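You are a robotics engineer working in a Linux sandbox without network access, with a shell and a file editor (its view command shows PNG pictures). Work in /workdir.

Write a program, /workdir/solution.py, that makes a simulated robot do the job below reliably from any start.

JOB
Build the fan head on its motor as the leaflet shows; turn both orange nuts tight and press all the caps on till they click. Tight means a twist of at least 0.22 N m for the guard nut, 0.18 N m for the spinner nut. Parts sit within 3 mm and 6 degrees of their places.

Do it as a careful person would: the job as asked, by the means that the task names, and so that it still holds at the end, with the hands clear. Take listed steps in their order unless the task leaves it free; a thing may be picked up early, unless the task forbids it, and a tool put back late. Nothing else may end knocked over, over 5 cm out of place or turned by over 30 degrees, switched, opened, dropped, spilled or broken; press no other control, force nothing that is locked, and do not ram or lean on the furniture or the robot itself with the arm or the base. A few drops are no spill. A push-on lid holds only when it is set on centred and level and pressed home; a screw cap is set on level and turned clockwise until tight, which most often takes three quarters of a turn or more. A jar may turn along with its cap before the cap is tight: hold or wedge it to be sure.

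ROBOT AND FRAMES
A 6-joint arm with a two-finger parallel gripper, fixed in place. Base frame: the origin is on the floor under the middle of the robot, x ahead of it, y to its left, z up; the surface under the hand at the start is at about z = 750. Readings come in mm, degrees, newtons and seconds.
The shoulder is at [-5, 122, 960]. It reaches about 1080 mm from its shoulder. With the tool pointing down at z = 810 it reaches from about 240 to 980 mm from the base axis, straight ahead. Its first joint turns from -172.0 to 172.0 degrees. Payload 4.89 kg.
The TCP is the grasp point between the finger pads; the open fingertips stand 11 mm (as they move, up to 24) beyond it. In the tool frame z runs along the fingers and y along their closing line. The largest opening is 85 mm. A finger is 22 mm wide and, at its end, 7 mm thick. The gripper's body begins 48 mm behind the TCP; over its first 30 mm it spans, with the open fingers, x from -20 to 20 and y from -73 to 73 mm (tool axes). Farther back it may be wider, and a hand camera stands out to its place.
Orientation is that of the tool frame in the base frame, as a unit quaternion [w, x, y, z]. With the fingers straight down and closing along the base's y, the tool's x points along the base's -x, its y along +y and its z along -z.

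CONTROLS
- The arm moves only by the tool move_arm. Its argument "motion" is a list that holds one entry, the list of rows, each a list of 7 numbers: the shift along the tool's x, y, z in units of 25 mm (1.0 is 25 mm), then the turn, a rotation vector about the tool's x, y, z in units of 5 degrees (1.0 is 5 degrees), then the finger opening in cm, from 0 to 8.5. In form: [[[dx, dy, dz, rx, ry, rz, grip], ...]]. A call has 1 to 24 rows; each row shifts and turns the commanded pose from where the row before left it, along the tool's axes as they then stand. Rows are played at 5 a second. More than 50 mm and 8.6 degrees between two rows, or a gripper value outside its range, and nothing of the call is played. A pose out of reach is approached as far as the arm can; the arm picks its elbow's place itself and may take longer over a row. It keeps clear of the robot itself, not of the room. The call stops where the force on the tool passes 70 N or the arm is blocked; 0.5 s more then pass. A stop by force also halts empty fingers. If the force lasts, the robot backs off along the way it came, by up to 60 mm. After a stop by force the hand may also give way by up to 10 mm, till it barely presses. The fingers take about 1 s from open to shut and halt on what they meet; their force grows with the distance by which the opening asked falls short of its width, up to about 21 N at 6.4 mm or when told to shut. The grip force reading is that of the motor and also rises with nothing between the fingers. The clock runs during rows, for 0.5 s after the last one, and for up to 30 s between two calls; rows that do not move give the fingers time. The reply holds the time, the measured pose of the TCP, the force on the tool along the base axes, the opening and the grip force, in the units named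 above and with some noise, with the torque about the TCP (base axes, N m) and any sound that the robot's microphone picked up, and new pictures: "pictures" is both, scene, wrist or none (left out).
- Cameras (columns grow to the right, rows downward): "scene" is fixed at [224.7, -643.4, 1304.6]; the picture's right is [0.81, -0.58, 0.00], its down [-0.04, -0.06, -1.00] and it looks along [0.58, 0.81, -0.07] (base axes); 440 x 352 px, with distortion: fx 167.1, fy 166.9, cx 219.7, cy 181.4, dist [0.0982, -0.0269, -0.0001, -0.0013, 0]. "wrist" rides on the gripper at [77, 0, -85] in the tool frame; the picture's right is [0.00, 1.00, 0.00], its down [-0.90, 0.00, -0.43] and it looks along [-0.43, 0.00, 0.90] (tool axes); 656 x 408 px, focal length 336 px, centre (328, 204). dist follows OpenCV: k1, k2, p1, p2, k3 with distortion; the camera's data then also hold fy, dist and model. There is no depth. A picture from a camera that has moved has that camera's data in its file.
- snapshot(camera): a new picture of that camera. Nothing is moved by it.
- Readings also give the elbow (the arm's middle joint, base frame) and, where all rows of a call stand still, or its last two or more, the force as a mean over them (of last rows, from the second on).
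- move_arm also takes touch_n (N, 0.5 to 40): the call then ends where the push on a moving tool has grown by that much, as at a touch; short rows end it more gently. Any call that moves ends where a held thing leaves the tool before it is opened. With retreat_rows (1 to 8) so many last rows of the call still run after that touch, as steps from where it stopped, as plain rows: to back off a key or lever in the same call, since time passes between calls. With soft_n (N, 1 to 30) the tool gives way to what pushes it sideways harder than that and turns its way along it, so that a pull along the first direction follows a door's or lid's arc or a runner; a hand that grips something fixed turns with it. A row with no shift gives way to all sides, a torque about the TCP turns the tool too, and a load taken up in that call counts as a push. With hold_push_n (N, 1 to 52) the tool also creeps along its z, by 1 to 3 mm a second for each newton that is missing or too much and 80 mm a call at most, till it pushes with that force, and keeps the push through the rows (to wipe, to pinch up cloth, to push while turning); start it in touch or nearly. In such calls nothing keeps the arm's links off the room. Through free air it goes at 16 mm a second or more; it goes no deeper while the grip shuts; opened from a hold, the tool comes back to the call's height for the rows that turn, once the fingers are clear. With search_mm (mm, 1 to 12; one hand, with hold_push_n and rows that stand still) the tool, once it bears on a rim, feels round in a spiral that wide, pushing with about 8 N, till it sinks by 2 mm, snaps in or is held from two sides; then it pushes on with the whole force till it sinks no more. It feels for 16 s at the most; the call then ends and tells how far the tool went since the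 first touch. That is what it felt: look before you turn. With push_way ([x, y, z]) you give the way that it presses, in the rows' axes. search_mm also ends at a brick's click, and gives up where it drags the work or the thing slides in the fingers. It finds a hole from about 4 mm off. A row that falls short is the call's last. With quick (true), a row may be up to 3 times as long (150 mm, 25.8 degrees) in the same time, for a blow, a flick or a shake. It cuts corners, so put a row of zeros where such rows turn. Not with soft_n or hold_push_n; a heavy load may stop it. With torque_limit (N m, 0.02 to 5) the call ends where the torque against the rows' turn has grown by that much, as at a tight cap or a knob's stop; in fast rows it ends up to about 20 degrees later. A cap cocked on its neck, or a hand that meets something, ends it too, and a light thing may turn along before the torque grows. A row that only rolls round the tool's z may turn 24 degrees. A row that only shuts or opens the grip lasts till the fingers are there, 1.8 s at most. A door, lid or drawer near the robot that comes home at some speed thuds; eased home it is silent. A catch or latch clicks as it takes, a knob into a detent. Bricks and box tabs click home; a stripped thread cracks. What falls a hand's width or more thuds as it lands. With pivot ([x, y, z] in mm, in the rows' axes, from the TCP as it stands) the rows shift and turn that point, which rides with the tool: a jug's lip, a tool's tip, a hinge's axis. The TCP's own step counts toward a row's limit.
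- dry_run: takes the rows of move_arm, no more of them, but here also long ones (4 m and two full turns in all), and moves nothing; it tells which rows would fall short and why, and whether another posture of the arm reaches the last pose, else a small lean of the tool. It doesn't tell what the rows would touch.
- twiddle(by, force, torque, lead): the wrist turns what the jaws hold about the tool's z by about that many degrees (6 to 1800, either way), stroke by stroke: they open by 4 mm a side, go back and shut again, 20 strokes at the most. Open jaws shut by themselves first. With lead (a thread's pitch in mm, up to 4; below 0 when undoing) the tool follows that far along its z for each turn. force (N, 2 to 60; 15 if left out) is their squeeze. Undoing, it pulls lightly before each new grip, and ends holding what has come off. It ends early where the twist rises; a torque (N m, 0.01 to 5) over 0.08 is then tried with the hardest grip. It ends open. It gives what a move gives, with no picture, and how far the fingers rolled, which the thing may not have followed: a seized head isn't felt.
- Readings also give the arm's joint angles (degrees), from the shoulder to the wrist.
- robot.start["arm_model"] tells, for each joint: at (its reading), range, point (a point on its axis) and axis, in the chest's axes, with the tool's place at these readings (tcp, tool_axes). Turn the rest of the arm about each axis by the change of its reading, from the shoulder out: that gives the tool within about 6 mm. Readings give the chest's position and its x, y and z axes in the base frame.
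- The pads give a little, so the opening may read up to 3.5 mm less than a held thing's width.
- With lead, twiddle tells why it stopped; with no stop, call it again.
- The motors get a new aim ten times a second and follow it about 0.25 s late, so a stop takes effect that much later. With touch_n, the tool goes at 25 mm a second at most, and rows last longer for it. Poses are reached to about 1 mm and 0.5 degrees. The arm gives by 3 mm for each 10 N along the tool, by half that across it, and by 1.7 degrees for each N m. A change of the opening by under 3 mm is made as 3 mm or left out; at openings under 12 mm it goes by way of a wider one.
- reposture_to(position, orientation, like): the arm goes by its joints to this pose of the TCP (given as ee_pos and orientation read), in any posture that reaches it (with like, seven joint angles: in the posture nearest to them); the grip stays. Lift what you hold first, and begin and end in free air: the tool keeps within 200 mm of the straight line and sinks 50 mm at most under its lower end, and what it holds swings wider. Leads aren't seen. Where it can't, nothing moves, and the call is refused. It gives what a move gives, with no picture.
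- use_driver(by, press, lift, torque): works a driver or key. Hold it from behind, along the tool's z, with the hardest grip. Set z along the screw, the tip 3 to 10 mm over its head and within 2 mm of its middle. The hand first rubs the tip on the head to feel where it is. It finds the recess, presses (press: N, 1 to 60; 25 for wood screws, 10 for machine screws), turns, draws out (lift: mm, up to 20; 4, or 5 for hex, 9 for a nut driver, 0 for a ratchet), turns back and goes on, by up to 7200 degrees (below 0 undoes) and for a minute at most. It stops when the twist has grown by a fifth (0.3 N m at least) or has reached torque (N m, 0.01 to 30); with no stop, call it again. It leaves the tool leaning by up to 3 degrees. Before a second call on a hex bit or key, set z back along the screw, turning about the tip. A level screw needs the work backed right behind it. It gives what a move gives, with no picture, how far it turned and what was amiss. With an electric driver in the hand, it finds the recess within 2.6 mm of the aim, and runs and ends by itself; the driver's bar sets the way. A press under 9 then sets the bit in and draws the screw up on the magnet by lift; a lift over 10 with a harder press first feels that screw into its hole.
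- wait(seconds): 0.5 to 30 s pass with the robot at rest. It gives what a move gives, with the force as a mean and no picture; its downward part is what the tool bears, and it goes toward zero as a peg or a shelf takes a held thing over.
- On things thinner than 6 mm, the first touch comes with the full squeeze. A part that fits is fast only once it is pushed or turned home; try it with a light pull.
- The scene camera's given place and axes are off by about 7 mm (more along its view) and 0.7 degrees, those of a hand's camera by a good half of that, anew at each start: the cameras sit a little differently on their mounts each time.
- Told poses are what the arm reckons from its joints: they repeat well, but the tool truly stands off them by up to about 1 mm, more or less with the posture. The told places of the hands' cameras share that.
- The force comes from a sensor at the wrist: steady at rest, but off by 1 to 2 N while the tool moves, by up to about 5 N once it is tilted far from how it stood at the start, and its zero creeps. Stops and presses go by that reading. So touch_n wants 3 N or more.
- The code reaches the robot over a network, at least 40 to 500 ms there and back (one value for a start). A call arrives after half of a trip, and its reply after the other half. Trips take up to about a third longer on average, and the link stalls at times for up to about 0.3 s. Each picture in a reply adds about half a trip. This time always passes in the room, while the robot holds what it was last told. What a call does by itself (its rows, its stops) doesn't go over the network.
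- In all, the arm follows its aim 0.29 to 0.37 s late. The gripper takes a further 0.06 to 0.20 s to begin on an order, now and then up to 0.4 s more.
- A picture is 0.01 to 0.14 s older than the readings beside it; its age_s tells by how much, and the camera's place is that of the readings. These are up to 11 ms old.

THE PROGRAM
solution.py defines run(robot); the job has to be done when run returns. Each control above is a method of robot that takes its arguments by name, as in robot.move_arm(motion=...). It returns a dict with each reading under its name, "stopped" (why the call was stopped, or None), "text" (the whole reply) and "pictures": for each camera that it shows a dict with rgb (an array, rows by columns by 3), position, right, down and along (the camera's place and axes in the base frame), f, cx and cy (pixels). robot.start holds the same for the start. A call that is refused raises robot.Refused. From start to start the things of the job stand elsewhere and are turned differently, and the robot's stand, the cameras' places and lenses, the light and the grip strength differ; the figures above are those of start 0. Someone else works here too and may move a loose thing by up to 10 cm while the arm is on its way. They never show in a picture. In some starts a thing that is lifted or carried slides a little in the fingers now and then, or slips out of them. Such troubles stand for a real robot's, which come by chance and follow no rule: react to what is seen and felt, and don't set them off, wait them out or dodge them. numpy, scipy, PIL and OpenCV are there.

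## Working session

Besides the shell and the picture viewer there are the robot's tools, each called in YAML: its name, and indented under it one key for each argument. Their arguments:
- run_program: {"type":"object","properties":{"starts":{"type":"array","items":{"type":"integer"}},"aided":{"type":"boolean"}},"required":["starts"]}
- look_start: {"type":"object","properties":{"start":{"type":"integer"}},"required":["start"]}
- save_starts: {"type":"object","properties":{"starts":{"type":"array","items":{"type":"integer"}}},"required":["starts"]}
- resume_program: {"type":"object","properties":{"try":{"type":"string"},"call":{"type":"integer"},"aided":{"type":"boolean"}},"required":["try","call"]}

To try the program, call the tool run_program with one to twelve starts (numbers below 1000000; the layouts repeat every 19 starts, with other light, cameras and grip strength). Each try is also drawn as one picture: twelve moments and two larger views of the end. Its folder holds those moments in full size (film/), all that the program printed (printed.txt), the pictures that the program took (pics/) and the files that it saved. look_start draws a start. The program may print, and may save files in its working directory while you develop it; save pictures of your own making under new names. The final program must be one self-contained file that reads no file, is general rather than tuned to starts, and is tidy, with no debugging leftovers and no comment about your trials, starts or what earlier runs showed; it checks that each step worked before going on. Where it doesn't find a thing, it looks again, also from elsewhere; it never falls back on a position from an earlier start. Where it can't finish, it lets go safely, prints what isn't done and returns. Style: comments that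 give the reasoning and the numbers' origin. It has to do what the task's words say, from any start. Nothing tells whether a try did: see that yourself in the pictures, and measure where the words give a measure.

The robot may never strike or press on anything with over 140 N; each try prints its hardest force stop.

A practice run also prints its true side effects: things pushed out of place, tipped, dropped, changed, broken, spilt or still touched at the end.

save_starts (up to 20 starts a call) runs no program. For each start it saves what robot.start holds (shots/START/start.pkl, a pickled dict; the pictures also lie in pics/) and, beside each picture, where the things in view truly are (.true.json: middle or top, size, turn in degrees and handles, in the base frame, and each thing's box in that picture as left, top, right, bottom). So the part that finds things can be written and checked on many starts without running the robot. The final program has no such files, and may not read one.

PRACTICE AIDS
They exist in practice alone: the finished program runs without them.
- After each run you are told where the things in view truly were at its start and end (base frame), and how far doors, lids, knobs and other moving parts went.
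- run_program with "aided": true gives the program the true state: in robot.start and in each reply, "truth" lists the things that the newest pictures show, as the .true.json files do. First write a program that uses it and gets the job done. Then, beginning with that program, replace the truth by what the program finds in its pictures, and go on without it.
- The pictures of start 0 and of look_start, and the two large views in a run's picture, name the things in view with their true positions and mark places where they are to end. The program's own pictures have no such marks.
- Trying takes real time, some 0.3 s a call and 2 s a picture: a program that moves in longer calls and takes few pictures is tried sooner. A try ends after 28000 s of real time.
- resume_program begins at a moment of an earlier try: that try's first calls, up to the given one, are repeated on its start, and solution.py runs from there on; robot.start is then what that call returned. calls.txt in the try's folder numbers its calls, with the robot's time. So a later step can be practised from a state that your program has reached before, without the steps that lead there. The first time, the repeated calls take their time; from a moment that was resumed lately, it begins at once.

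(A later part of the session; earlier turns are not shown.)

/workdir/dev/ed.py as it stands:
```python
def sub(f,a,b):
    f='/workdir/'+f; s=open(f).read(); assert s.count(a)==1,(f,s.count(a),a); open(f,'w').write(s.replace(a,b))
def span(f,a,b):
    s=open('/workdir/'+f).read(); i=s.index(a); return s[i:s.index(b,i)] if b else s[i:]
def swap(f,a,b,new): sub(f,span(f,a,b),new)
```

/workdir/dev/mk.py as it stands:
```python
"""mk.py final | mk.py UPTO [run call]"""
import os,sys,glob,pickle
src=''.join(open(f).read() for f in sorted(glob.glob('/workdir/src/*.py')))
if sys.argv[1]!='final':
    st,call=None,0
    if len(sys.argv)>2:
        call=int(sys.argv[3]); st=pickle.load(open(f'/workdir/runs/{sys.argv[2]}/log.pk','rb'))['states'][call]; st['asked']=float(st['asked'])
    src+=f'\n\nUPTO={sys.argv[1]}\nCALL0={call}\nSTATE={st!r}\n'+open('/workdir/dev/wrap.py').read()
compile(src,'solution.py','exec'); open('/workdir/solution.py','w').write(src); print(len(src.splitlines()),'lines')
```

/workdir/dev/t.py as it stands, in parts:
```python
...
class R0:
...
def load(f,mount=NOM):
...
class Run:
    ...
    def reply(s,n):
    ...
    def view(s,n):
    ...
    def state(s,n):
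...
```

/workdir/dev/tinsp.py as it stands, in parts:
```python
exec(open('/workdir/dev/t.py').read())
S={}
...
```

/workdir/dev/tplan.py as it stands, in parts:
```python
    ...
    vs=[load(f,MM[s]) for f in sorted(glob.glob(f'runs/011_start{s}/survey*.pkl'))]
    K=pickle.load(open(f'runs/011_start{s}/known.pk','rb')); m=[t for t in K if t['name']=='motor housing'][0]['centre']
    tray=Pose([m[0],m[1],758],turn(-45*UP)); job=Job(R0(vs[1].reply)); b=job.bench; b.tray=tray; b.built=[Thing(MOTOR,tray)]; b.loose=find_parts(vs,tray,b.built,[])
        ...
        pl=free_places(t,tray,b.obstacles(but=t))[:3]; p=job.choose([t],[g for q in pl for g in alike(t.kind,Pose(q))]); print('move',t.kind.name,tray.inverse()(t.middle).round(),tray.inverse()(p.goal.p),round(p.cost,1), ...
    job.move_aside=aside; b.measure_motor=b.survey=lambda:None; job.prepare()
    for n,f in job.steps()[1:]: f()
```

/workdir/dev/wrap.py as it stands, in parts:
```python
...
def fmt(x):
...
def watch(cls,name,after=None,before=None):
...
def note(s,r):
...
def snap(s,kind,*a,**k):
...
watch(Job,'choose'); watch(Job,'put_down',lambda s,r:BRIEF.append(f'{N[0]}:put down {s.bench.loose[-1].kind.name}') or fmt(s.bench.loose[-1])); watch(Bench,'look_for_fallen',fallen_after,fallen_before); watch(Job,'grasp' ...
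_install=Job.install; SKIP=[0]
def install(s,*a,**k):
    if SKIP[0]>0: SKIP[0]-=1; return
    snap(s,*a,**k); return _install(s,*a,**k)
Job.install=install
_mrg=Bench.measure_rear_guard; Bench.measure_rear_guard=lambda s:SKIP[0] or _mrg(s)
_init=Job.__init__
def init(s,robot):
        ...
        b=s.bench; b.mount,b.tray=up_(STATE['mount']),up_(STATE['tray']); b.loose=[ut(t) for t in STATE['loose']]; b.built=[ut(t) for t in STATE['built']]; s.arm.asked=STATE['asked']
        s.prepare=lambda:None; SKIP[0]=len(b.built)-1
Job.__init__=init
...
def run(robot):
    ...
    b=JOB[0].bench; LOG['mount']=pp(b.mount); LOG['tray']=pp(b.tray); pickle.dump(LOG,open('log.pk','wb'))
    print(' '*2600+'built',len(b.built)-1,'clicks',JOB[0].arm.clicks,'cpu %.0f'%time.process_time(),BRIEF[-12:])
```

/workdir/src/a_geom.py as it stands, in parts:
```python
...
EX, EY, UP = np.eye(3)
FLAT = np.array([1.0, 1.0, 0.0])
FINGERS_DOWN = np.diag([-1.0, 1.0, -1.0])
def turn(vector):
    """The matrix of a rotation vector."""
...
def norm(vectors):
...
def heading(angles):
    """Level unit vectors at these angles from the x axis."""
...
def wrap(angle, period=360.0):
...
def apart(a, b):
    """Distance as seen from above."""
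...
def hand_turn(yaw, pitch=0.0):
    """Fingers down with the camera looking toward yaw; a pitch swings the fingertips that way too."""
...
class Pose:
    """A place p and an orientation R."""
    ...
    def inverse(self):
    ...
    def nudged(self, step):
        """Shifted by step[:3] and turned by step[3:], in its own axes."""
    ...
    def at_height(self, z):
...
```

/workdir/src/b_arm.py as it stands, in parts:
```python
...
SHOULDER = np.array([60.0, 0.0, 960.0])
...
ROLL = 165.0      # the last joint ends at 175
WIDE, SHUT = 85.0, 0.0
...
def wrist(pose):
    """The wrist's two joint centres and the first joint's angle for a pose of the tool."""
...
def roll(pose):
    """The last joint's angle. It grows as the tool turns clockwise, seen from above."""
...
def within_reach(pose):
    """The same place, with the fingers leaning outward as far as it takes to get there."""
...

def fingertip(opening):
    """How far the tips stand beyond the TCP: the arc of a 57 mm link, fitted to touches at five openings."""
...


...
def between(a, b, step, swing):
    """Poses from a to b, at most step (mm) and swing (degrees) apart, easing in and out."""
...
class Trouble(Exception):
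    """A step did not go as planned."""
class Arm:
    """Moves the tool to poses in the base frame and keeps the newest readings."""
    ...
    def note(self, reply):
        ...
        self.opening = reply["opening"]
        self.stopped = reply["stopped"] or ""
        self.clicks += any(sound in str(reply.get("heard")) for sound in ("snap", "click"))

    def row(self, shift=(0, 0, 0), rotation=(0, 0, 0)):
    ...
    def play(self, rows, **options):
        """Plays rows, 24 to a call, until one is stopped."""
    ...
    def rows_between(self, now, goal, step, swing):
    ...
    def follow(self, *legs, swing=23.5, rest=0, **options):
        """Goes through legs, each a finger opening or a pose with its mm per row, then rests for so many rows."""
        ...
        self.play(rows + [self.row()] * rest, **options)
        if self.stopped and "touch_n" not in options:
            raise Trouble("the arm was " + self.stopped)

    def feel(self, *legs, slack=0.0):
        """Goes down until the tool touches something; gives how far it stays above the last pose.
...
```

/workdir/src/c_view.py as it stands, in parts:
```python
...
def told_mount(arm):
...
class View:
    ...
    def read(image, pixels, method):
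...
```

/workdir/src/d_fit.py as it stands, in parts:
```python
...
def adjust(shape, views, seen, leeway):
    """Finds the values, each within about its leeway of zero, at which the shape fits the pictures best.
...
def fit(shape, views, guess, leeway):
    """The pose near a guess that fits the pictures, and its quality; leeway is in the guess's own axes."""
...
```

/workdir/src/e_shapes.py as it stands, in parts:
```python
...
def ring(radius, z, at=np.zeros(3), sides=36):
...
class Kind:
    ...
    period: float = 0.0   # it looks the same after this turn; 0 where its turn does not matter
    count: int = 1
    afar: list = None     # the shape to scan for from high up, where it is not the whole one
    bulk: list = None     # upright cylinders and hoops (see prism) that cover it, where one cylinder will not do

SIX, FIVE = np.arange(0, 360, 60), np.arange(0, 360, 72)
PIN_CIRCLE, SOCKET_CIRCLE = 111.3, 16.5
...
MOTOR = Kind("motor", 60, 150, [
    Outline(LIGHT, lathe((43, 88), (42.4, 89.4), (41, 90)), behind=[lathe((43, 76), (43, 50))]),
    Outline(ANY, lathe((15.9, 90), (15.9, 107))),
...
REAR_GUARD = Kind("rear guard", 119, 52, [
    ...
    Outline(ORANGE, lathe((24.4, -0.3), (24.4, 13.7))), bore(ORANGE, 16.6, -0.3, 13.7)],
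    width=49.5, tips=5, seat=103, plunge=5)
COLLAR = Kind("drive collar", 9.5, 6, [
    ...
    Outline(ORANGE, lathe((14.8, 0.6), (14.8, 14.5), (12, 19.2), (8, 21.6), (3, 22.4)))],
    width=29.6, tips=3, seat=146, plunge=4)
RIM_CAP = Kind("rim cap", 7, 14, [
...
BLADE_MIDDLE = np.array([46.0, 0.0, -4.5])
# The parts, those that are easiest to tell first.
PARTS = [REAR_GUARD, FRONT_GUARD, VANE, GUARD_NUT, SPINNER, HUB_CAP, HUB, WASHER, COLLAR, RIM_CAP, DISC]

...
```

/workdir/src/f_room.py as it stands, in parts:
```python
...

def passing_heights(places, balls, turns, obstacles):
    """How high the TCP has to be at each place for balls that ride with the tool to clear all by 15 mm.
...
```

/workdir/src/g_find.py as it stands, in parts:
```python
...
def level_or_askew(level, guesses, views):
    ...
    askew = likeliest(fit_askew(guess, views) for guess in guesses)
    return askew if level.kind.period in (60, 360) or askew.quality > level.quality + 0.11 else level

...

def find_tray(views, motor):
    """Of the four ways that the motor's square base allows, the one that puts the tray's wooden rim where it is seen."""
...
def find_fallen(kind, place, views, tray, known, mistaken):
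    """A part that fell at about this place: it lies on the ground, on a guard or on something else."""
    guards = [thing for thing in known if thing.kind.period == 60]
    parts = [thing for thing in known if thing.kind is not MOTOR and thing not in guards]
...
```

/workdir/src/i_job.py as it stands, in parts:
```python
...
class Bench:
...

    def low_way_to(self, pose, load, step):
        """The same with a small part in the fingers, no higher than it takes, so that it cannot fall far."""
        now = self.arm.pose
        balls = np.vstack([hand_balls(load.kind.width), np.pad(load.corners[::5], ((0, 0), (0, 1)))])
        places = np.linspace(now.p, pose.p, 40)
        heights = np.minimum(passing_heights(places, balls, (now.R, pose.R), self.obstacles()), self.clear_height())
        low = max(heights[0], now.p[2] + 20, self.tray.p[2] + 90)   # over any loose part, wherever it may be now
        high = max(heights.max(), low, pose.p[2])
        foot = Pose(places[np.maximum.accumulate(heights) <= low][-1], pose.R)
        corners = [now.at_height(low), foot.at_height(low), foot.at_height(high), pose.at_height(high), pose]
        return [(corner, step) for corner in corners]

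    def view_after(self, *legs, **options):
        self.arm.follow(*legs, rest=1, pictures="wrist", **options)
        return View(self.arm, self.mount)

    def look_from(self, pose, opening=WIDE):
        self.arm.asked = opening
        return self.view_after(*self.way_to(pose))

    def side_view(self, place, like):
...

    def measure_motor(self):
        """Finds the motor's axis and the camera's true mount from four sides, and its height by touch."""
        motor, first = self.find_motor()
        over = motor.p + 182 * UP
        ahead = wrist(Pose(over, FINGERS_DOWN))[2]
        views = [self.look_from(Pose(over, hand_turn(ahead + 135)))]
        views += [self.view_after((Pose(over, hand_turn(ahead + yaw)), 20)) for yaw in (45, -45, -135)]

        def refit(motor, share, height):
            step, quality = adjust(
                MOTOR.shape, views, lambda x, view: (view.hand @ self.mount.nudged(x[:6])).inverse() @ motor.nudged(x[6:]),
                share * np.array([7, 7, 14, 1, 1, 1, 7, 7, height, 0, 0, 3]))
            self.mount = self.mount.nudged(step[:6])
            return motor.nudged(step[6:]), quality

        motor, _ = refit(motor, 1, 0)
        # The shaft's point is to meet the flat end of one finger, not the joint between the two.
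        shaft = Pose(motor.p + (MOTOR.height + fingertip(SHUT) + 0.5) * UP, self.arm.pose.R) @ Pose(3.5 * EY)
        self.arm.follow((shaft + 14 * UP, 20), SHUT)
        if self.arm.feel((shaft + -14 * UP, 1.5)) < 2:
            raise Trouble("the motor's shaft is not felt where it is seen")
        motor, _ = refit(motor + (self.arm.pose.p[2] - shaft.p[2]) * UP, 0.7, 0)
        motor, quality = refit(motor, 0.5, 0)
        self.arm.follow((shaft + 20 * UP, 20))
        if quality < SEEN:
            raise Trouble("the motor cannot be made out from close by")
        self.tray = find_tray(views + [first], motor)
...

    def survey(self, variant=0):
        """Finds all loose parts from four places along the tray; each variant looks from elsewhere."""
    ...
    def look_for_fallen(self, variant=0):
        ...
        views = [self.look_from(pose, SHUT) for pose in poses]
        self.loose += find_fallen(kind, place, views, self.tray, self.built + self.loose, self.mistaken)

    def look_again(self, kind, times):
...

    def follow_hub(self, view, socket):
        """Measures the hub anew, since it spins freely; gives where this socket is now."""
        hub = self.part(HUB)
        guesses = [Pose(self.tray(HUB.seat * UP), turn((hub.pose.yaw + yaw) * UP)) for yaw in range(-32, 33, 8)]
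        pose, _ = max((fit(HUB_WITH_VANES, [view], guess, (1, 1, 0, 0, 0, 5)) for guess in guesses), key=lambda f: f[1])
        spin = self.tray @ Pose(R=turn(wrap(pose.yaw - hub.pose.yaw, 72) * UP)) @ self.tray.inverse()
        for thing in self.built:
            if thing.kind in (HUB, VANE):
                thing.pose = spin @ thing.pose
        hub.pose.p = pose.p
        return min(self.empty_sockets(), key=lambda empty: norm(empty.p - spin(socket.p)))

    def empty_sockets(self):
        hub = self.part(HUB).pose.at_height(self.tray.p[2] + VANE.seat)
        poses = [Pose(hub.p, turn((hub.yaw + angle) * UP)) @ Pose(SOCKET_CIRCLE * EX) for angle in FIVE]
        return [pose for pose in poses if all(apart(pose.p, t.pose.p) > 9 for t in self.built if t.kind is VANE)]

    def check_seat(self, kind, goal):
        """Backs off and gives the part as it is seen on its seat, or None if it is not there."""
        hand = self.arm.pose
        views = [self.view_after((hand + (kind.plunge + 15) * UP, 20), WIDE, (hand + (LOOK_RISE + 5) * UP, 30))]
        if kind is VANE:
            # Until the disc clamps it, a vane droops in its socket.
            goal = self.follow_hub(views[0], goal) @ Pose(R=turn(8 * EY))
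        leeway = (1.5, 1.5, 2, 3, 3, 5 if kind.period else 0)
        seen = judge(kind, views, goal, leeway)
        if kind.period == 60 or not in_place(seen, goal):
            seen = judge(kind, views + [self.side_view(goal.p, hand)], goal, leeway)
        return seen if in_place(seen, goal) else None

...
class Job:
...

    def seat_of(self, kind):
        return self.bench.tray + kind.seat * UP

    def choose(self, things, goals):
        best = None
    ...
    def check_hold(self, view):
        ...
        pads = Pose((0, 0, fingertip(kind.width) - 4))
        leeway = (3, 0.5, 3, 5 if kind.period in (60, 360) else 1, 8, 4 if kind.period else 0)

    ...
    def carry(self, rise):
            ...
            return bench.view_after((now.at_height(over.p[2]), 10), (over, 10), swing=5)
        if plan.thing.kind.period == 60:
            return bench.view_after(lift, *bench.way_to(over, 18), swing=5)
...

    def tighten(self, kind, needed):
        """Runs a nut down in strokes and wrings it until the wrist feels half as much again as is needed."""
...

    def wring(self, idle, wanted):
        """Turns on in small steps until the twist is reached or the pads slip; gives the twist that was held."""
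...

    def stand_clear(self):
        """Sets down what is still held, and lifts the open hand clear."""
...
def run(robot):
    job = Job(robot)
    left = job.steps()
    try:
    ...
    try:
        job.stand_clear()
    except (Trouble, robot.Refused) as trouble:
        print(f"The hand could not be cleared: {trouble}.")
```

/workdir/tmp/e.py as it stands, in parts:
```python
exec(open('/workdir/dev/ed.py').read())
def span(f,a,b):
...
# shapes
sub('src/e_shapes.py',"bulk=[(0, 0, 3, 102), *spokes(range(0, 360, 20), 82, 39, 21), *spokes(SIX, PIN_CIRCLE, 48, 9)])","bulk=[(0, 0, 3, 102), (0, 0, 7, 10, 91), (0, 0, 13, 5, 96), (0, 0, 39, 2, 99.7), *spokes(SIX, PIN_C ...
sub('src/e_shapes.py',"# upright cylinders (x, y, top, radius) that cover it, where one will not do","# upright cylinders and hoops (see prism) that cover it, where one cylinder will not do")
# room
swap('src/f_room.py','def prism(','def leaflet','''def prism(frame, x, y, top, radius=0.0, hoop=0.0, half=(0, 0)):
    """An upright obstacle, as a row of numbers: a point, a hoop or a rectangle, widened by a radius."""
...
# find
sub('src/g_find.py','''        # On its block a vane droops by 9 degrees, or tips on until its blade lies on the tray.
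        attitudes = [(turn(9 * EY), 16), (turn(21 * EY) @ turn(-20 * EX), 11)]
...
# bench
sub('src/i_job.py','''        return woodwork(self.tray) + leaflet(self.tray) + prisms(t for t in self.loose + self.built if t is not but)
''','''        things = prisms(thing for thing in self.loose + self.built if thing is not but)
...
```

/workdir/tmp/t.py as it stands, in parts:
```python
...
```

View /workdir/tmp/m.png

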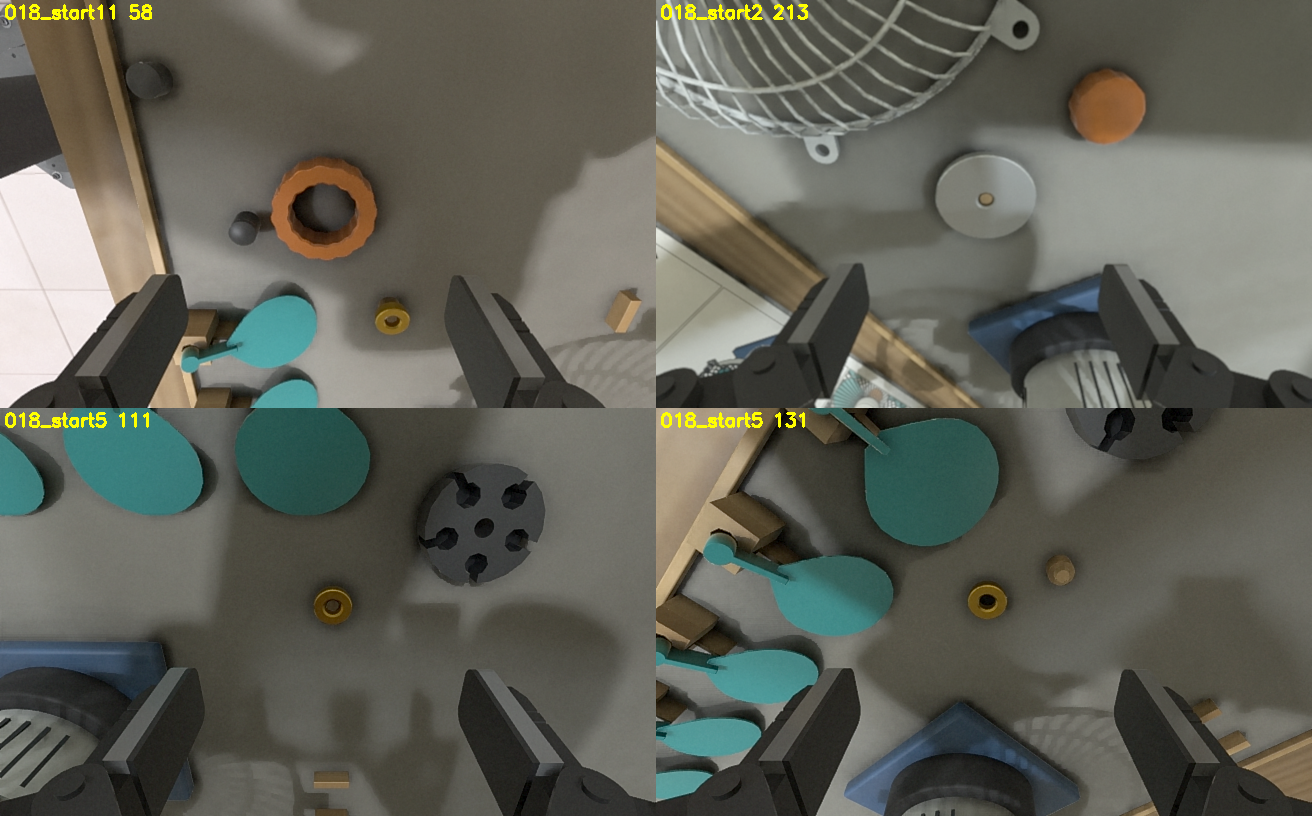

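```bash
cd /workdir; cat > dev/tmot.py <<'E'
exec(open('dev/t.py').read())
rng=np.random.default_rng(1)
def old(views,motor,mount):
    def refit(motor,mount,lee):
        step,q=adjust(MOTOR.shape,views,lambda x,view:(view.hand@mount.nudged(x[:6])).inverse()@motor.nudged(x[6:]),lee)
        return motor.nudged(step[6:]),mount.nudged(step[:6]),q
    return refit(motor,mount,[7,7,14,1,1,1,7,7,0,0,0,3])
def new(views,motor,mount):
    def refit(motor,mount,lee):
        step,q=adjust(MOTOR.shape,views,lambda x,view:(view.hand@mount.nudged(x[:6])).inverse()@motor.nudged(x[6:]),lee)
        return motor.nudged(step[6:]),mount.nudged(step[:6]),q
    for v in views: v.camera=v.hand@mount
    places=[likeliest(judge(MOTOR,[v],motor+s,(9,9,15,0,0,5)) for s in ring(9,0,sides=4)).pose.p for v in views]
    motor=motor+(np.mean(places,axis=0)-motor.p)*FLAT
    mount=mount+np.mean([(motor.p-p)@v.hand.R for p,v in zip(places,views)],axis=0)
    return refit(motor,mount,[4,4,8,1,1,1,3,3,0,0,0,3])
for name in sorted(glob.glob('runs/01[78]*'))[int(sys.argv[1])::2]:
    r=Run(name[5:]); ns=[n for n in sorted(r.pics) if n<12 and abs(r.log['calls'][n]['ee_pos'][2]-940)<4]; views=[r.view(n) for n in ns]
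    T=next(t for d in r.log['calls'].values() for t in d.get('truth') or [] if t['name']=='motor housing'); true=Pose([*T['centre'][:2],758],turn(T['yaw']*UP))
    m0=told_mount(Arm(R0(r.reply(ns[0])))); start=Pose([*views[0].hand.p[:2],758],true.R)
    ref,mt,q=new(views,start,m0); out=[]
    for i in range(4):
        g=ref.nudged(rng.normal(size=6)*[7,7,0,0,0,2]); m=mt.nudged(rng.normal(size=6)*[5,5,9,.5,.5,.5])
        for f in (old,new):
            mo,mm,qq=f(views,g,m); out.append(f'{apart(mo.p,ref.p):.1f}/{qq:.2f}')
    print(r.name,'start off %.1f'%apart(start.p,true.p),'mount',mt.p-m0.p,'err %.1f q %.2f'%(apart(ref.p,true.p),q),'old',*out[::2],'new',*out[1::2],flush=True)
E
(python dev/tmot.py 0 & python dev/tmot.py 1; wait); python - <<'E'
exec(open('dev/t.py').read())
r=Run('018_start10'); print({k:v for k,v in r.log['calls'][279].items() if k not in('text','truth')}.keys())
E
```

```text
017_start0 start off 3.2 mount [-2.33  1.49  0.6 ] err 0.6 q 0.61 old 0.1/0.59 0.0/0.61 17.5/0.28 8.6/0.26 new 0.0/0.61 0.0/0.61 14.6/0.21 0.0/0.61
017_start13 start off 2.8 mount [4.2  0.14 0.14] err 0.3 q 0.60 old 0.0/0.60 0.0/0.59 0.0/0.56 0.1/0.60 new 0.0/0.60 0.0/0.60 0.0/0.59 0.1/0.60
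017_start3 start off 1.8 mount [ 3.83  2.13 -2.44] err 0.6 q 0.60 old 0.0/0.60 11.9/0.25 12.0/0.26 0.0/0.60 new 0.0/0.60 0.0/0.60 0.0/0.60 0.0/0.59
017_start5 start off 3.1 mount [-6.39 -0.41  9.19] err 0.4 q 0.61 old 0.1/0.61 0.0/0.61 0.0/0.61 0.0/0.61 new 0.1/0.61 0.0/0.61 0.0/0.61 0.0/0.61
017_start8 start off 6.1 mount [-0.22 -6.73  6.14] err 0.4 q 0.56 old 20.5/0.13 0.0/0.56 0.0/0.56 0.1/0.54 new 7.3/0.18 0.0/0.56 0.1/0.56 0.1/0.52
018_start10 start off 1.1 mount [-5.38 -1.75 10.81] err 0.7 q 0.59 old 0.0/0.58 0.0/0.58 2.5/0.25 0.0/0.58 new 0.0/0.59 0.0/0.58 0.1/0.52 0.0/0.58
018_start12 start off 2.9 mount [-5.25  0.53  4.25] err 0.2 q 0.52 old 0.0/0.51 0.0/0.52 10.2/0.22 0.0/0.52 new 0.0/0.52 0.0/0.52 0.0/0.52 0.0/0.52
018_start15 start off 3.6 mount [-3.77  2.51  7.88] err 0.6 q 0.51 old 8.0/0.25 0.0/0.51 8.9/0.19 0.0/0.46 new 0.0/0.51 0.0/0.51 0.1/0.51 0.0/0.51
018_start17 start off 9.7 mount [-3.49  6.33 -1.79] err 0.6 q 0.60 old 0.1/0.60 0.3/0.34 4.3/0.28 0.0/0.61 new 0.1/0.59 0.0/0.60 0.0/0.61 0.1/0.60
018_start3 start off 1.3 mount [ 3.95  2.17 -2.46] err 0.6 q 0.60 old 8.2/0.24 0.1/0.56 10.1/0.22 0.0/0.59 new 0.0/0.59 0.0/0.56 0.0/0.60 0.1/0.58
018_start7 start off 2.8 mount [ 2.3  -0.38 -3.06] err 0.1 q 0.65 old 0.0/0.65 0.0/0.53 5.2/0.21 0.0/0.64 new 0.0/0.65 0.0/0.59 0.0/0.64 0.0/0.65
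dict_keys(['stopped', 'clock', 'ee_pos', 'orientation', 'force', 'ft_torque', 'opening', 'grasp_force', 'joint angles', 'elbow', 'out of reach, approached as far as the arm can', "joints allow a turn about the tool's z of", 'chest position', 'chest axes'])Traceback (most recent call last):
  File "/workdir/dev/tmot.py", line 19, in <module>
    T=next(t for d in r.log['calls'].values() for t in d.get('truth') or [] if t['name']=='motor housing'); true=Pose([*T['centre'][:2],758],turn(T['yaw']*UP))
StopIteration
```

```bash
cd /workdir; cp -r src tmp/src_018; python - <<'E'
exec(open('dev/ed.py').read())
# ---- arm
sub('src/b_arm.py','''def fingertip(opening):''','''def moved_to(pose, place):
    """The tool at another place, turned no more than the last joint's range demands."""
    rolled = roll(pose) + wrap(roll(Pose(place, pose.R)) - roll(pose))
    return Pose(place, turn((rolled - np.clip(rolled, -ROLL, ROLL)) * UP) @ pose.R)


def fingertip(opening):''')
sub('src/b_arm.py','''        self.stopped = reply["stopped"] or ""
''','''        self.stopped = reply["stopped"] or ("sent out of reach" if "out of reach" in reply["text"] else "")
''')
sub('src/b_arm.py','''        if self.stopped and "touch_n" not in options:
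''','''        if "left the tool" in self.stopped or self.stopped and "touch_n" not in options:
''')
# ---- room
swap('src/f_room.py','def passing_heights',None,'''def passing_height(a, b, balls, obstacles):
    """How high the TCP has to be from pose a to pose b, for balls that ride with the tool to clear all by 12 mm."""
    poses, room = [a] + between(a, b, 10, 7), balls[:, 3] + 12
    return max((tops(pose(balls[:, :3]), obstacles, room[:, None]) + room - balls[:, :3] @ pose.R[2]).max()
               for pose in poses)
''')
# ---- kinds
sub('src/e_shapes.py','''    count: int = 1
''','''    twist: float = 0.0    # N m at which a nut counts as tight
    count: int = 1
''')
sub('src/e_shapes.py','seat=103, plunge=5)','seat=103, plunge=5, twist=0.22)')
sub('src/e_shapes.py','seat=146, plunge=4)','seat=146, plunge=4, twist=0.18)')
sub('src/e_shapes.py','''# The parts, those that are easiest to tell first.
''','''GUARDS = REAR_GUARD, FRONT_GUARD
# The parts in the leaflet's order, and again with those first that are easiest to tell.
ORDER = [REAR_GUARD, WASHER, GUARD_NUT, COLLAR, HUB, VANE, DISC, SPINNER, FRONT_GUARD, RIM_CAP, HUB_CAP]
''')
sub('src/g_find.py','level.kind.period in (60, 360) or','level.kind in (*GUARDS, VANE) or')
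sub('src/g_find.py','if thing.kind.period == 60]','if thing.kind in GUARDS]')
sub('src/g_find.py','''def find_tray(''','''def calibrate(views, mount, motor, share):
    """Fits the camera's mount and the motor's place together, to views from all round."""
    def seen(step, view):
        return (view.hand @ mount.nudged(step[:6])).inverse() @ motor.nudged(step[6:])

    step, quality = adjust(MOTOR.shape, views, seen, share * np.array([7, 7, 14, 1, 1, 1, 5, 5, 0, 0, 0, 3]))
    return mount.nudged(step[:6]), motor.nudged(step[6:]), quality


def calibrate_roughly(views, mount, motor):
    """Fits each view alone. What the views agree on is the motor's error; what turns with the hand is the mount's."""
    guesses = [motor + shift for shift in ring(9, 0, sides=4)]
    places = [likeliest(judge(MOTOR, [view], guess, (9, 9, 15, 0, 0, 5)) for guess in guesses).pose.p for view in views]
    motor += (np.mean(places, axis=0) - motor.p) * FLAT
    mount += np.mean([(motor.p - place) @ view.hand.R for place, view in zip(places, views)], axis=0)
    return calibrate(views, mount, motor, 0.7)


def find_tray(''')
J='src/i_job.py'
swap(J,'    def low_way_to','    def view_after','''    def low_way_to(self, pose, load, step):
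        """The same with a small part in the fingers.

        Should it slip, it must not bounce off the table. So the way stays low until it is well inside
        the tray, beside the fan, and rises no higher than it takes.
        """
        now, obstacles = self.arm.pose, self.obstacles()
        balls = np.vstack([hand_balls(load.kind.width), np.pad(load.corners[::3], ((0, 0), (0, 1)))])
        x, y, z = self.tray.inverse()(now.p)
        stops = [(np.copysign(110, x), y, z)] * int(abs(x) < 100 and y < -110)
        stops += [(np.copysign(215, x), max(y, -80), z) if y < -110 or abs(x) > 215 else (x, y, z)]
        corners = [now] + [moved_to(now, place) for place in self.tray(stops)]
        corners += [moved_to(pose, corners[-1].p), pose]
        height, legs = now.p[2] + 16, []
        for a, b in zip(corners, corners[1:]):
            height = max(height, b.p[2], min(passing_height(a, b, balls, obstacles), self.clear_height()))
            legs += [(a.at_height(height), step), (b.at_height(height), step)]
        return legs + [(pose, step)]

''')
swap(J,'    def measure_motor','    def survey','''    def measure_motor(self):
        """Finds the motor's axis and the camera's true mount from four sides, and its height by touch."""
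        motor, first = self.find_motor()
        for aside in (0, 20, -20):
            over = motor.p + 182 * UP
            ahead = wrist(Pose(over, FINGERS_DOWN))[2] + aside
            views = [self.look_from(Pose(over, hand_turn(ahead + 135)))]
            views += [self.view_after((Pose(over, hand_turn(ahead + yaw)), 20)) for yaw in (45, -45, -135)]
            mount, motor, quality = calibrate_roughly(views, self.mount, motor)
            if quality > 0.4:
                break
        # The shaft's point is to meet the flat end of one finger, not the joint between the two.
        shaft = Pose(motor.p + (MOTOR.height + fingertip(SHUT) + 0.5) * UP, self.arm.pose.R) @ Pose(3.5 * EY)
        self.arm.follow((shaft + 14 * UP, 20), SHUT)
        if self.arm.feel((shaft + -14 * UP, 1.5)) < 2:
            raise Trouble("the motor's shaft is not felt where it is seen")
        motor += (self.arm.pose.p[2] - shaft.p[2]) * UP
        self.arm.follow((shaft + 20 * UP, 20))
        for share in (0.7, 0.5):
            mount, motor, quality = calibrate(views, mount, motor, share)
        if quality < SEEN:
            raise Trouble("the motor cannot be made out from close by")
        self.mount, self.tray = mount, find_tray(views + [first], motor)
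        self.built = [Thing(MOTOR, self.tray, quality)]

''')
sub(J,'''        self.loose += find_fallen(kind, place, views, self.tray, self.built + self.loose, self.mistaken)
''','''        self.follow_fan(views)
        self.loose += find_fallen(kind, place, views, self.tray, self.built + self.loose, self.mistaken)

    def follow_fan(self, views):
        """The motor stands loose on the tray. If these views show the fan elsewhere, it is taken as it stands now."""
        top = [thing for thing in self.built if thing.kind in (MOTOR, *GUARDS)][-1]
        places = scan(top.kind, views, top.pose, (-110, -110), (110, 110), np.array)
        seen = likeliest(recognise(top.kind, views, place) for place in places[:2])
        if seen and seen.quality > 0.45 and apart(seen.pose.p, top.pose.p) > 4:
            turned = turn(wrap(seen.pose.yaw - top.pose.yaw, top.kind.period) * UP)
            shift = Pose(seen.pose.p * FLAT, turned) @ Pose(-top.pose.p * FLAT)
            for thing in self.built:
                thing.pose = shift @ thing.pose
''')
swap(J,'    def follow_hub','    def check_seat','''    def follow_hub(self, view, socket):
        """Measures the hub anew, since it spins freely; gives where this socket is now."""
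        hub, shaft = self.part(HUB), self.seat(HUB)
        guesses = [Pose(shaft.p, turn((hub.pose.yaw + yaw) * UP)) for yaw in range(-32, 33, 8)]
        fits = [fit(HUB_WITH_VANES, [view], guess, (1, 1, 0, 0, 0, 5)) for guess in guesses]
        pose, _ = max(fits, key=lambda found: found[1])
        spin = shaft @ Pose(R=turn(wrap(pose.yaw - hub.pose.yaw, 72) * UP)) @ shaft.inverse()
        for thing in self.built:
            if thing.kind in (HUB, VANE):
                thing.pose = spin @ thing.pose
        hub.pose.p = pose.p
        return min(self.goals(VANE), key=lambda empty: norm(empty.p - spin(socket.p)))

    def seat(self, kind):
        """The middle of where parts of a kind belong, going by the part that locates them."""
        base = self.part({VANE: HUB, FRONT_GUARD: REAR_GUARD, RIM_CAP: REAR_GUARD, HUB_CAP: FRONT_GUARD}.get(kind, MOTOR))
        return Pose(base.pose.p, turn(base.pose.yaw * UP)).at_height(self.tray.p[2] + kind.seat)

    def goals(self, kind):
        """The poses at which the next part of a kind may be put on."""
        if kind.count == 1:
            return alike(kind, self.seat(kind))
        angles, radius = (FIVE, SOCKET_CIRCLE) if kind is VANE else (SIX, PIN_CIRCLE)
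        seats = [self.seat(kind) @ Pose(radius * heading(angle), turn(angle * UP)) for angle in angles]
        empty = [seat for seat in seats if all(apart(seat.p, t.pose.p) > 9 for t in self.built if t.kind is kind)]
        # The far pins come first: they need a leaning grip, and a cap that lies can go on near pins only.
        return empty if kind is VANE else alike(kind, max(empty, key=lambda pin: apart(pin.p, SHOULDER)))

''')
sub(J,'if kind.period == 60 or not in_place','if kind in GUARDS or not in_place')
sub(J,'''    def seat_of(self, kind):
        return self.bench.tray + kind.seat * UP

''','')
sub(J,'5 if kind.period in (60, 360) else 1','5 if kind in (*GUARDS, VANE) else 1')
sub(J,'if plan.thing.kind.period == 60:','if plan.thing.kind in GUARDS:')
swap(J,'    def tighten','    def wring','''    def tighten(self, kind):
        """Runs a nut down in strokes and wrings it until the wrist feels half as much again as is needed.

        Tells whether the nut is tight; it is not if the fingers do not find it on its thread.
        """
        arm, needed = self.arm, kind.twist
        hand = Pose(self.bench.seat(kind).p + (kind.tips + fingertip(kind.width)) * UP, FINGERS_DOWN)
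        hand.R = hand_turn(wrist(hand)[2] + 160)
        sunk, twists = 0.0, []
        for _ in range(14):
            arm.follow(kind.width + 10, (hand + -min(sunk, THREAD_TRAVEL) * UP, 10), rest=2)
            idle = arm.reply["ft_torque"][2]
            arm.follow(SHUT)
            if abs(arm.opening - kind.width) > 6:
                arm.follow(kind.width + 10)
                return False
            rows = 15 if sunk < THREAD_TRAVEL - 1.5 else 36   # slowly near the end, as a stop comes 0.3 s late
            arm.play([arm.row(rotation=300 / rows * UP)] * rows, torque_limit=0.1)
            sunk += (roll(arm.pose) + 160) / 360 * THREAD_PITCH
            if arm.stopped:
                twists.append(self.wring(idle, 1.5 * needed))
                if twists[-1] >= 1.5 * needed or sum(twist > needed for twist in twists) >= 2:
                    arm.follow(kind.width + 10)
                    return True
        raise Trouble(f"the {kind.name} does not get tight")

''')
swap(J,'    def install','    def stand_clear','''    def install(self, kind):
        """Fetches a part, puts it on, makes it fast and checks it; starts over if it gets lost on the way."""
        bench = self.bench
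        for _ in range(6):
            if kind is FRONT_GUARD:
                bench.measure_rear_guard()
            self.take(kind, bench.goals(kind))
            plan, clicks = self.plan, self.arm.clicks
            left_at = self.unless_lost(self.put_on)
            if not left_at:
                continue
            if kind.twist:
                tight = self.tighten(kind)
                seen = tight and bench.check_seat(kind, plan.goal + -THREAD_TRAVEL * UP)
                if tight and not seen:
                    raise Trouble(f"the {kind.name} is tight but not down on its seat")
            elif kind in (RIM_CAP, HUB_CAP):
                clicked = self.click(plan.goal(kind.height * UP), clicks)
                seen = bench.check_seat(kind, plan.goal + -1 * UP) or clicked and Thing(kind, plan.goal)
            else:
                if kind is VANE:
                    self.press(left_at.at_height(plan.goal.p[2] + 3).p, 8)
                seen = bench.check_seat(kind, plan.goal)
            if seen:
                bench.built.append(seen)
                return
            bench.lost = kind, plan.goal.p
            bench.look_for_fallen()
        raise Trouble(f"the {kind.name} does not stay in its place")

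    def prepare(self):
        """Finds everything, and moves the parts aside that the rear guard would bar the way to."""
        bench = self.bench
        bench.measure_motor()
        bench.survey()
        guard = prisms([Thing(REAR_GUARD, bench.seat(REAR_GUARD))])
        for kind in (GUARD_NUT, SPINNER, HUB):
            for thing in [thing for thing in bench.loose if thing.kind is kind]:
                obstacles = np.vstack([bench.obstacles(but=thing), guard])
                easy = best_plan(thing, bench.goals(kind), obstacles, self.arm.pose, limit=7)
                if apart(thing.middle, bench.tray.p) < 148 or not easy:
                    self.take(kind, spare_goals(thing, UPRIGHT, bench.tray, obstacles))
                    self.unless_lost(self.put_down)

    def left_to_do(self):
        return [kind for kind in ORDER if sum(thing.kind is kind for thing in self.bench.built) < kind.count]

''')
swap(J,'    left = job.steps()','    try:\n        job.stand_clear()','''    try:
        job.prepare()
        while job.left_to_do():
            job.install(job.left_to_do()[0])
        print("The fan head is built: both nuts are tight and all caps have clicked.")
    except (Trouble, robot.Refused) as trouble:
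        print(f"Stopped: {trouble}. Not done: {', '.join(kind.name for kind in job.left_to_do())}.")
''')
W='dev/wrap.py'
swap(W,'_install=Job.install','_init=Job','''_install=Job.install
def install(s,*a,**k): snap(s,*a,**k); return _install(s,*a,**k)
Job.install=install
watch(Bench,'follow_fan',lambda s,r:fmt(s.built[0]))
''')
sub(W,'; SKIP[0]=len(b.built)-1','')
E
python dev/mk.py 30; grep -n "seat_of\|empty_sockets\|period == 60\|passing_heights" src/*.py; cat > dev/tway.py <<'E'
exec(open('dev/t.py').read())
np.set_printoptions(precision=0)
for name in sorted(glob.glob('runs/'+sys.argv[1])):
    r=Run(name[5:]); print(r.name)
    for n in sorted(r.log['states']):
        loose,built=r.state(n); first=min(r.pics)
        job=Job(R0(r.reply(first))); b=job.bench; b.mount,b.tray,b.loose,b.built=r.mount,r.tray,loose,built; job.arm.note(r.log['calls'][n])
        kind=job.left_to_do()[0]
        if kind in GUARDS: continue
        plan=job.choose([t for t in loose if t.kind is kind],b.goals(kind))
        if not plan: print(kind.name,'no plan'); continue
        b.loose.remove(plan.thing); job.arm.pose=now=plan.hand_at(plan.thing.pose); t0=time.time()
        legs=b.low_way_to(plan.hand_at(plan.goal)+hover_rise(kind)*UP,Thing(kind,plan.held),30); dt=time.time()-t0
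        rows=0; gap=99; rl=0; ob=b.obstacles(); balls=hand_balls(kind.width); now=now+16*UP
        for g,s in legs:
            g=within_reach(g); ps=between(now,g,s,18); rows+=len(job.arm.rows_between(now,g,s,18)); now=g
            for p in ps: gap=min(gap,(gaps(p(balls[:,:3]),ob)-balls[:,3]).min()); rl=max(rl,abs(roll(p)))
        if len(sys.argv)>2 or rl>168 or gap<5: print(f'  {kind.name:12s}',b.tray.inverse()(job.arm.pose.p),[int(l[0].p[2]-b.tray.p[2]) for l in legs[::2]],'rows',rows,'gap %.0f roll %.0f t %.2f'%(gap,rl,dt))
E
python dev/tway.py 018_start10 v; python - <<'E'
exec(open('dev/t.py').read())
for name,n in (('018_start10',294),('018_start10',312),('018_start5',119),('018_start5',378),('018_start11',168)):
    r=Run(name); loose,built=r.state(n); b=Bench(Arm(R0(r.reply(n)))); b.mount,b.tray,b.loose,b.built=r.mount,r.tray,loose,built
    views=[r.view(i) for i in sorted(r.pics) if i<=n][-3:]; t0=time.time()
    top=[t for t in built if t.kind in (MOTOR,*GUARDS)][-1]
    places=scan(top.kind,views,top.pose,(-110,-110),(110,110),np.array); S=[recognise(top.kind,views,p) for p in places[:2]]
    b.follow_fan(views); print(name,n,b.built[0].pose.p,b.built[0].pose.yaw,[(round(apart(s.pose.p,top.pose.p),1),round(s.quality,2)) for s in S],time.time()-t0)
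E
```

```text
1655 lines
018_start10
  guard washer [-154.   72.   28.] [43, 43, 181, 143] rows 22 gap 16 roll 148 t 0.01
  guard nut    [-161.  -11.   24.] [174, 174, 186, 149] rows 22 gap 8 roll 107 t 0.01
  drive collar [-154.  -83.   32.] [47, 47, 186, 186] rows 21 gap 15 roll 13 t 0.02
  vane hub     [152.  72.  24.] [39, 39, 190, 190] rows 20 gap 15 roll 126 t 0.02
  vane         [  70. -190.   47.] [81, 96, 96, 192, 175] rows 35 gap 5 roll 29 t 0.03
  vane         [-140. -191.   47.] [66, 66, 192, 175] rows 30 gap 5 roll 66 t 0.03
  vane         [ 141. -190.   47.] [96, 96, 192, 175] rows 36 gap 4 roll 152 t 0.04
  vane         [ -69. -194.   47.] [71, 71, 97, 193, 176] rows 40 gap 4 roll 142 t 0.03
  vane         [   1. -193.   47.] [65, 97, 97, 193, 176] rows 45 gap 4 roll 155 t 0.03
  clamp disc   [161. -10.  29.] [171, 171, 187, 187] rows 21 gap 8 roll 102 t 0.02
  spinner nut  [169. -79.  26.] [41, 41, 189, 189] rows 22 gap 21 roll 102 t 0.02
  rim cap      [ 212. -162.   29.] [45, 45, 204, 183] rows 31 gap 10 roll 164 t 0.02
018_start10 294 [668.04 533.31 757.83] -45.3870078402927 [(np.float64(66.4), np.float64(0.38)), (np.float64(70.6), np.float64(0.2))] 0.8976681232452393
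018_start10 312 [668.04 533.31 757.83] -45.3870078402927 [(np.float64(66.5), np.float64(0.45)), (np.float64(12.8), np.float64(0.16))] 1.0814001560211182
018_start5 119 [739.01 533.66 758.23] -45.31690009703125 [(np.float64(1.7), np.float64(0.51)), (np.float64(74.0), np.float64(0.24))] 1.1045405864715576
018_start5 378 [739.01 533.66 758.23] -45.31690009703125 [(np.float64(3.0), np.float64(0.41)), (np.float64(20.9), np.float64(0.23))] 0.655186653137207
018_start11 168 [632.09 427.72 757.04] -45.24694583651676 [(np.float64(1.4), np.float64(0.39)), (np.float64(45.5), np.float64(0.0))] 0.9328291416168213
```

```bash
cd /workdir; python - <<'E'
exec(open('dev/ed.py').read())
J='src/i_job.py'
sub(J,'''        if seen and seen.quality > 0.45 and apart(seen.pose.p, top.pose.p) > 4:
''','''        seen = seen and fit_askew(seen, views)
        if seen and seen.quality > 0.38 and apart(seen.pose.p, top.pose.p) > 6:
''')
E
python - <<'E'
exec(open('dev/t.py').read())
for name,n in (('018_start10',294),('018_start10',312),('018_start10',329),('018_start5',119),('018_start5',378),('018_start11',168)):
    r=Run(name); loose,built=r.state(n); b=Bench(Arm(R0(r.reply(n)))); b.mount,b.tray,b.loose,b.built=r.mount,r.tray,loose,built
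    views=[r.view(i) for i in sorted(r.pics) if i<=n][-3:]; t0=time.time()
    top=[t for t in built if t.kind in (MOTOR,*GUARDS)][-1]
    places=scan(top.kind,views,top.pose,(-110,-110),(110,110),np.array); S=[fit_askew(recognise(top.kind,views,p),views) for p in places[:2]]
    print(name,n,[(s.pose.p,round(apart(s.pose.p,top.pose.p),1),round(s.quality,2)) for s in S]); b.follow_fan(views); print('   ',b.built[0].pose.p,b.built[0].pose.yaw)
E
python dev/tway.py '01[78]*' 2>&1 | grep -v "gap [34] " | head -50; python dev/mk.py 30
```

```text
018_start10 294 [(array([643.85, 596.57, 888.7 ]), np.float64(66.4), np.float64(0.36)), (array([617.29, 585.57, 887.21]), np.float64(71.1), np.float64(0.18))]
    [668.04 533.31 757.83] -45.3870078402927
018_start10 312 [(array([643.75, 596.76, 888.44]), np.float64(66.6), np.float64(0.46)), (array([666.34, 521.97, 886.99]), np.float64(12.2), np.float64(0.12))]
    [645.13 595.45 757.83] -63.15752009046758
018_start10 329 [(array([643.39, 596.67, 888.42]), np.float64(66.6), np.float64(0.47)), (array([626.84, 537.29, 888.24]), np.float64(39.6), np.float64(0.22))]
    [644.77 595.36 757.83] -63.19038410014984
018_start5 119 [(array([737.87, 532.01, 848.82]), np.float64(1.9), np.float64(0.53)), (array([791.47, 585.91, 847.82]), np.float64(74.1), np.float64(0.19))]
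    [739.01 533.66 758.23] -45.31690009703125
018_start5 378 [(array([737.06, 530.43, 889.15]), np.float64(3.0), np.float64(0.4)), (array([748.91, 518.17, 889.91]), np.float64(18.6), np.float64(0.14))]
    [739.01 533.66 758.23] -45.31690009703125
018_start11 168 [(array([631.92, 426.52, 847.22]), np.float64(1.3), np.float64(0.4)), (array([677.86, 431.55, 846.44]), np.float64(46.7), np.float64(0.14))]
    [632.09 427.72 757.04] -45.24694583651676
017_start0
  vane         [  70. -192.   47.] [81, 95, 95, 192, 175] rows 34 gap 5 roll 40 t 0.04
  vane         [ 140. -192.   47.] [95, 95, 192, 175] rows 32 gap 5 roll 97 t 0.04
017_start1
017_start13
  vane         [  70. -193.   47.] [81, 95, 95, 192, 175] rows 33 gap 5 roll 36 t 0.02
017_start18
  vane         [ 139. -196.   48.] [96, 96, 193, 176] rows 34 gap 5 roll 70 t 0.04
  vane         [ -71. -189.   46.] [78, 78, 82, 192, 175] rows 41 gap 5 roll 153 t 0.06
017_start3
017_start4
  vane         [-152. -184.   46.] [67, 67, 192, 175] rows 37 gap 5 roll 95 t 0.02
rim cap no plan
017_start5
017_start6
  vane         [  70. -192.   48.] [65, 95, 95, 192, 175] rows 38 gap 5 roll 86 t 0.03
rim cap no plan
017_start8
017_start9
018_start10
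  vane         [  70. -190.   47.] [81, 96, 96, 192, 175] rows 35 gap 5 roll 29 t 0.03
  vane         [-140. -191.   47.] [66, 66, 192, 175] rows 30 gap 5 roll 66 t 0.02
018_start11
  vane         [ -70. -193.   48.] [70, 73, 73, 192, 175] rows 35 gap 5 roll 18 t 0.02
  vane         [-140. -193.   47.] [65, 65, 192, 175] rows 30 gap 5 roll 72 t 0.02
vane no plan
018_start12
018_start14
018_start15
018_start16
018_start17
018_start2
018_start3
rim cap no plan
018_start5
rim cap no plan
018_start7
1656 lines
```

```bash
cd /workdir; sed -i 's/seen.quality > 0.38 and apart/seen.quality > SEEN and apart/' src/i_job.py; sed -i "s/print(' '\*2600+'built'/print(' '*2000+'built'/" dev/wrap.py; python dev/mk.py 30
```

```text
1656 lines
```

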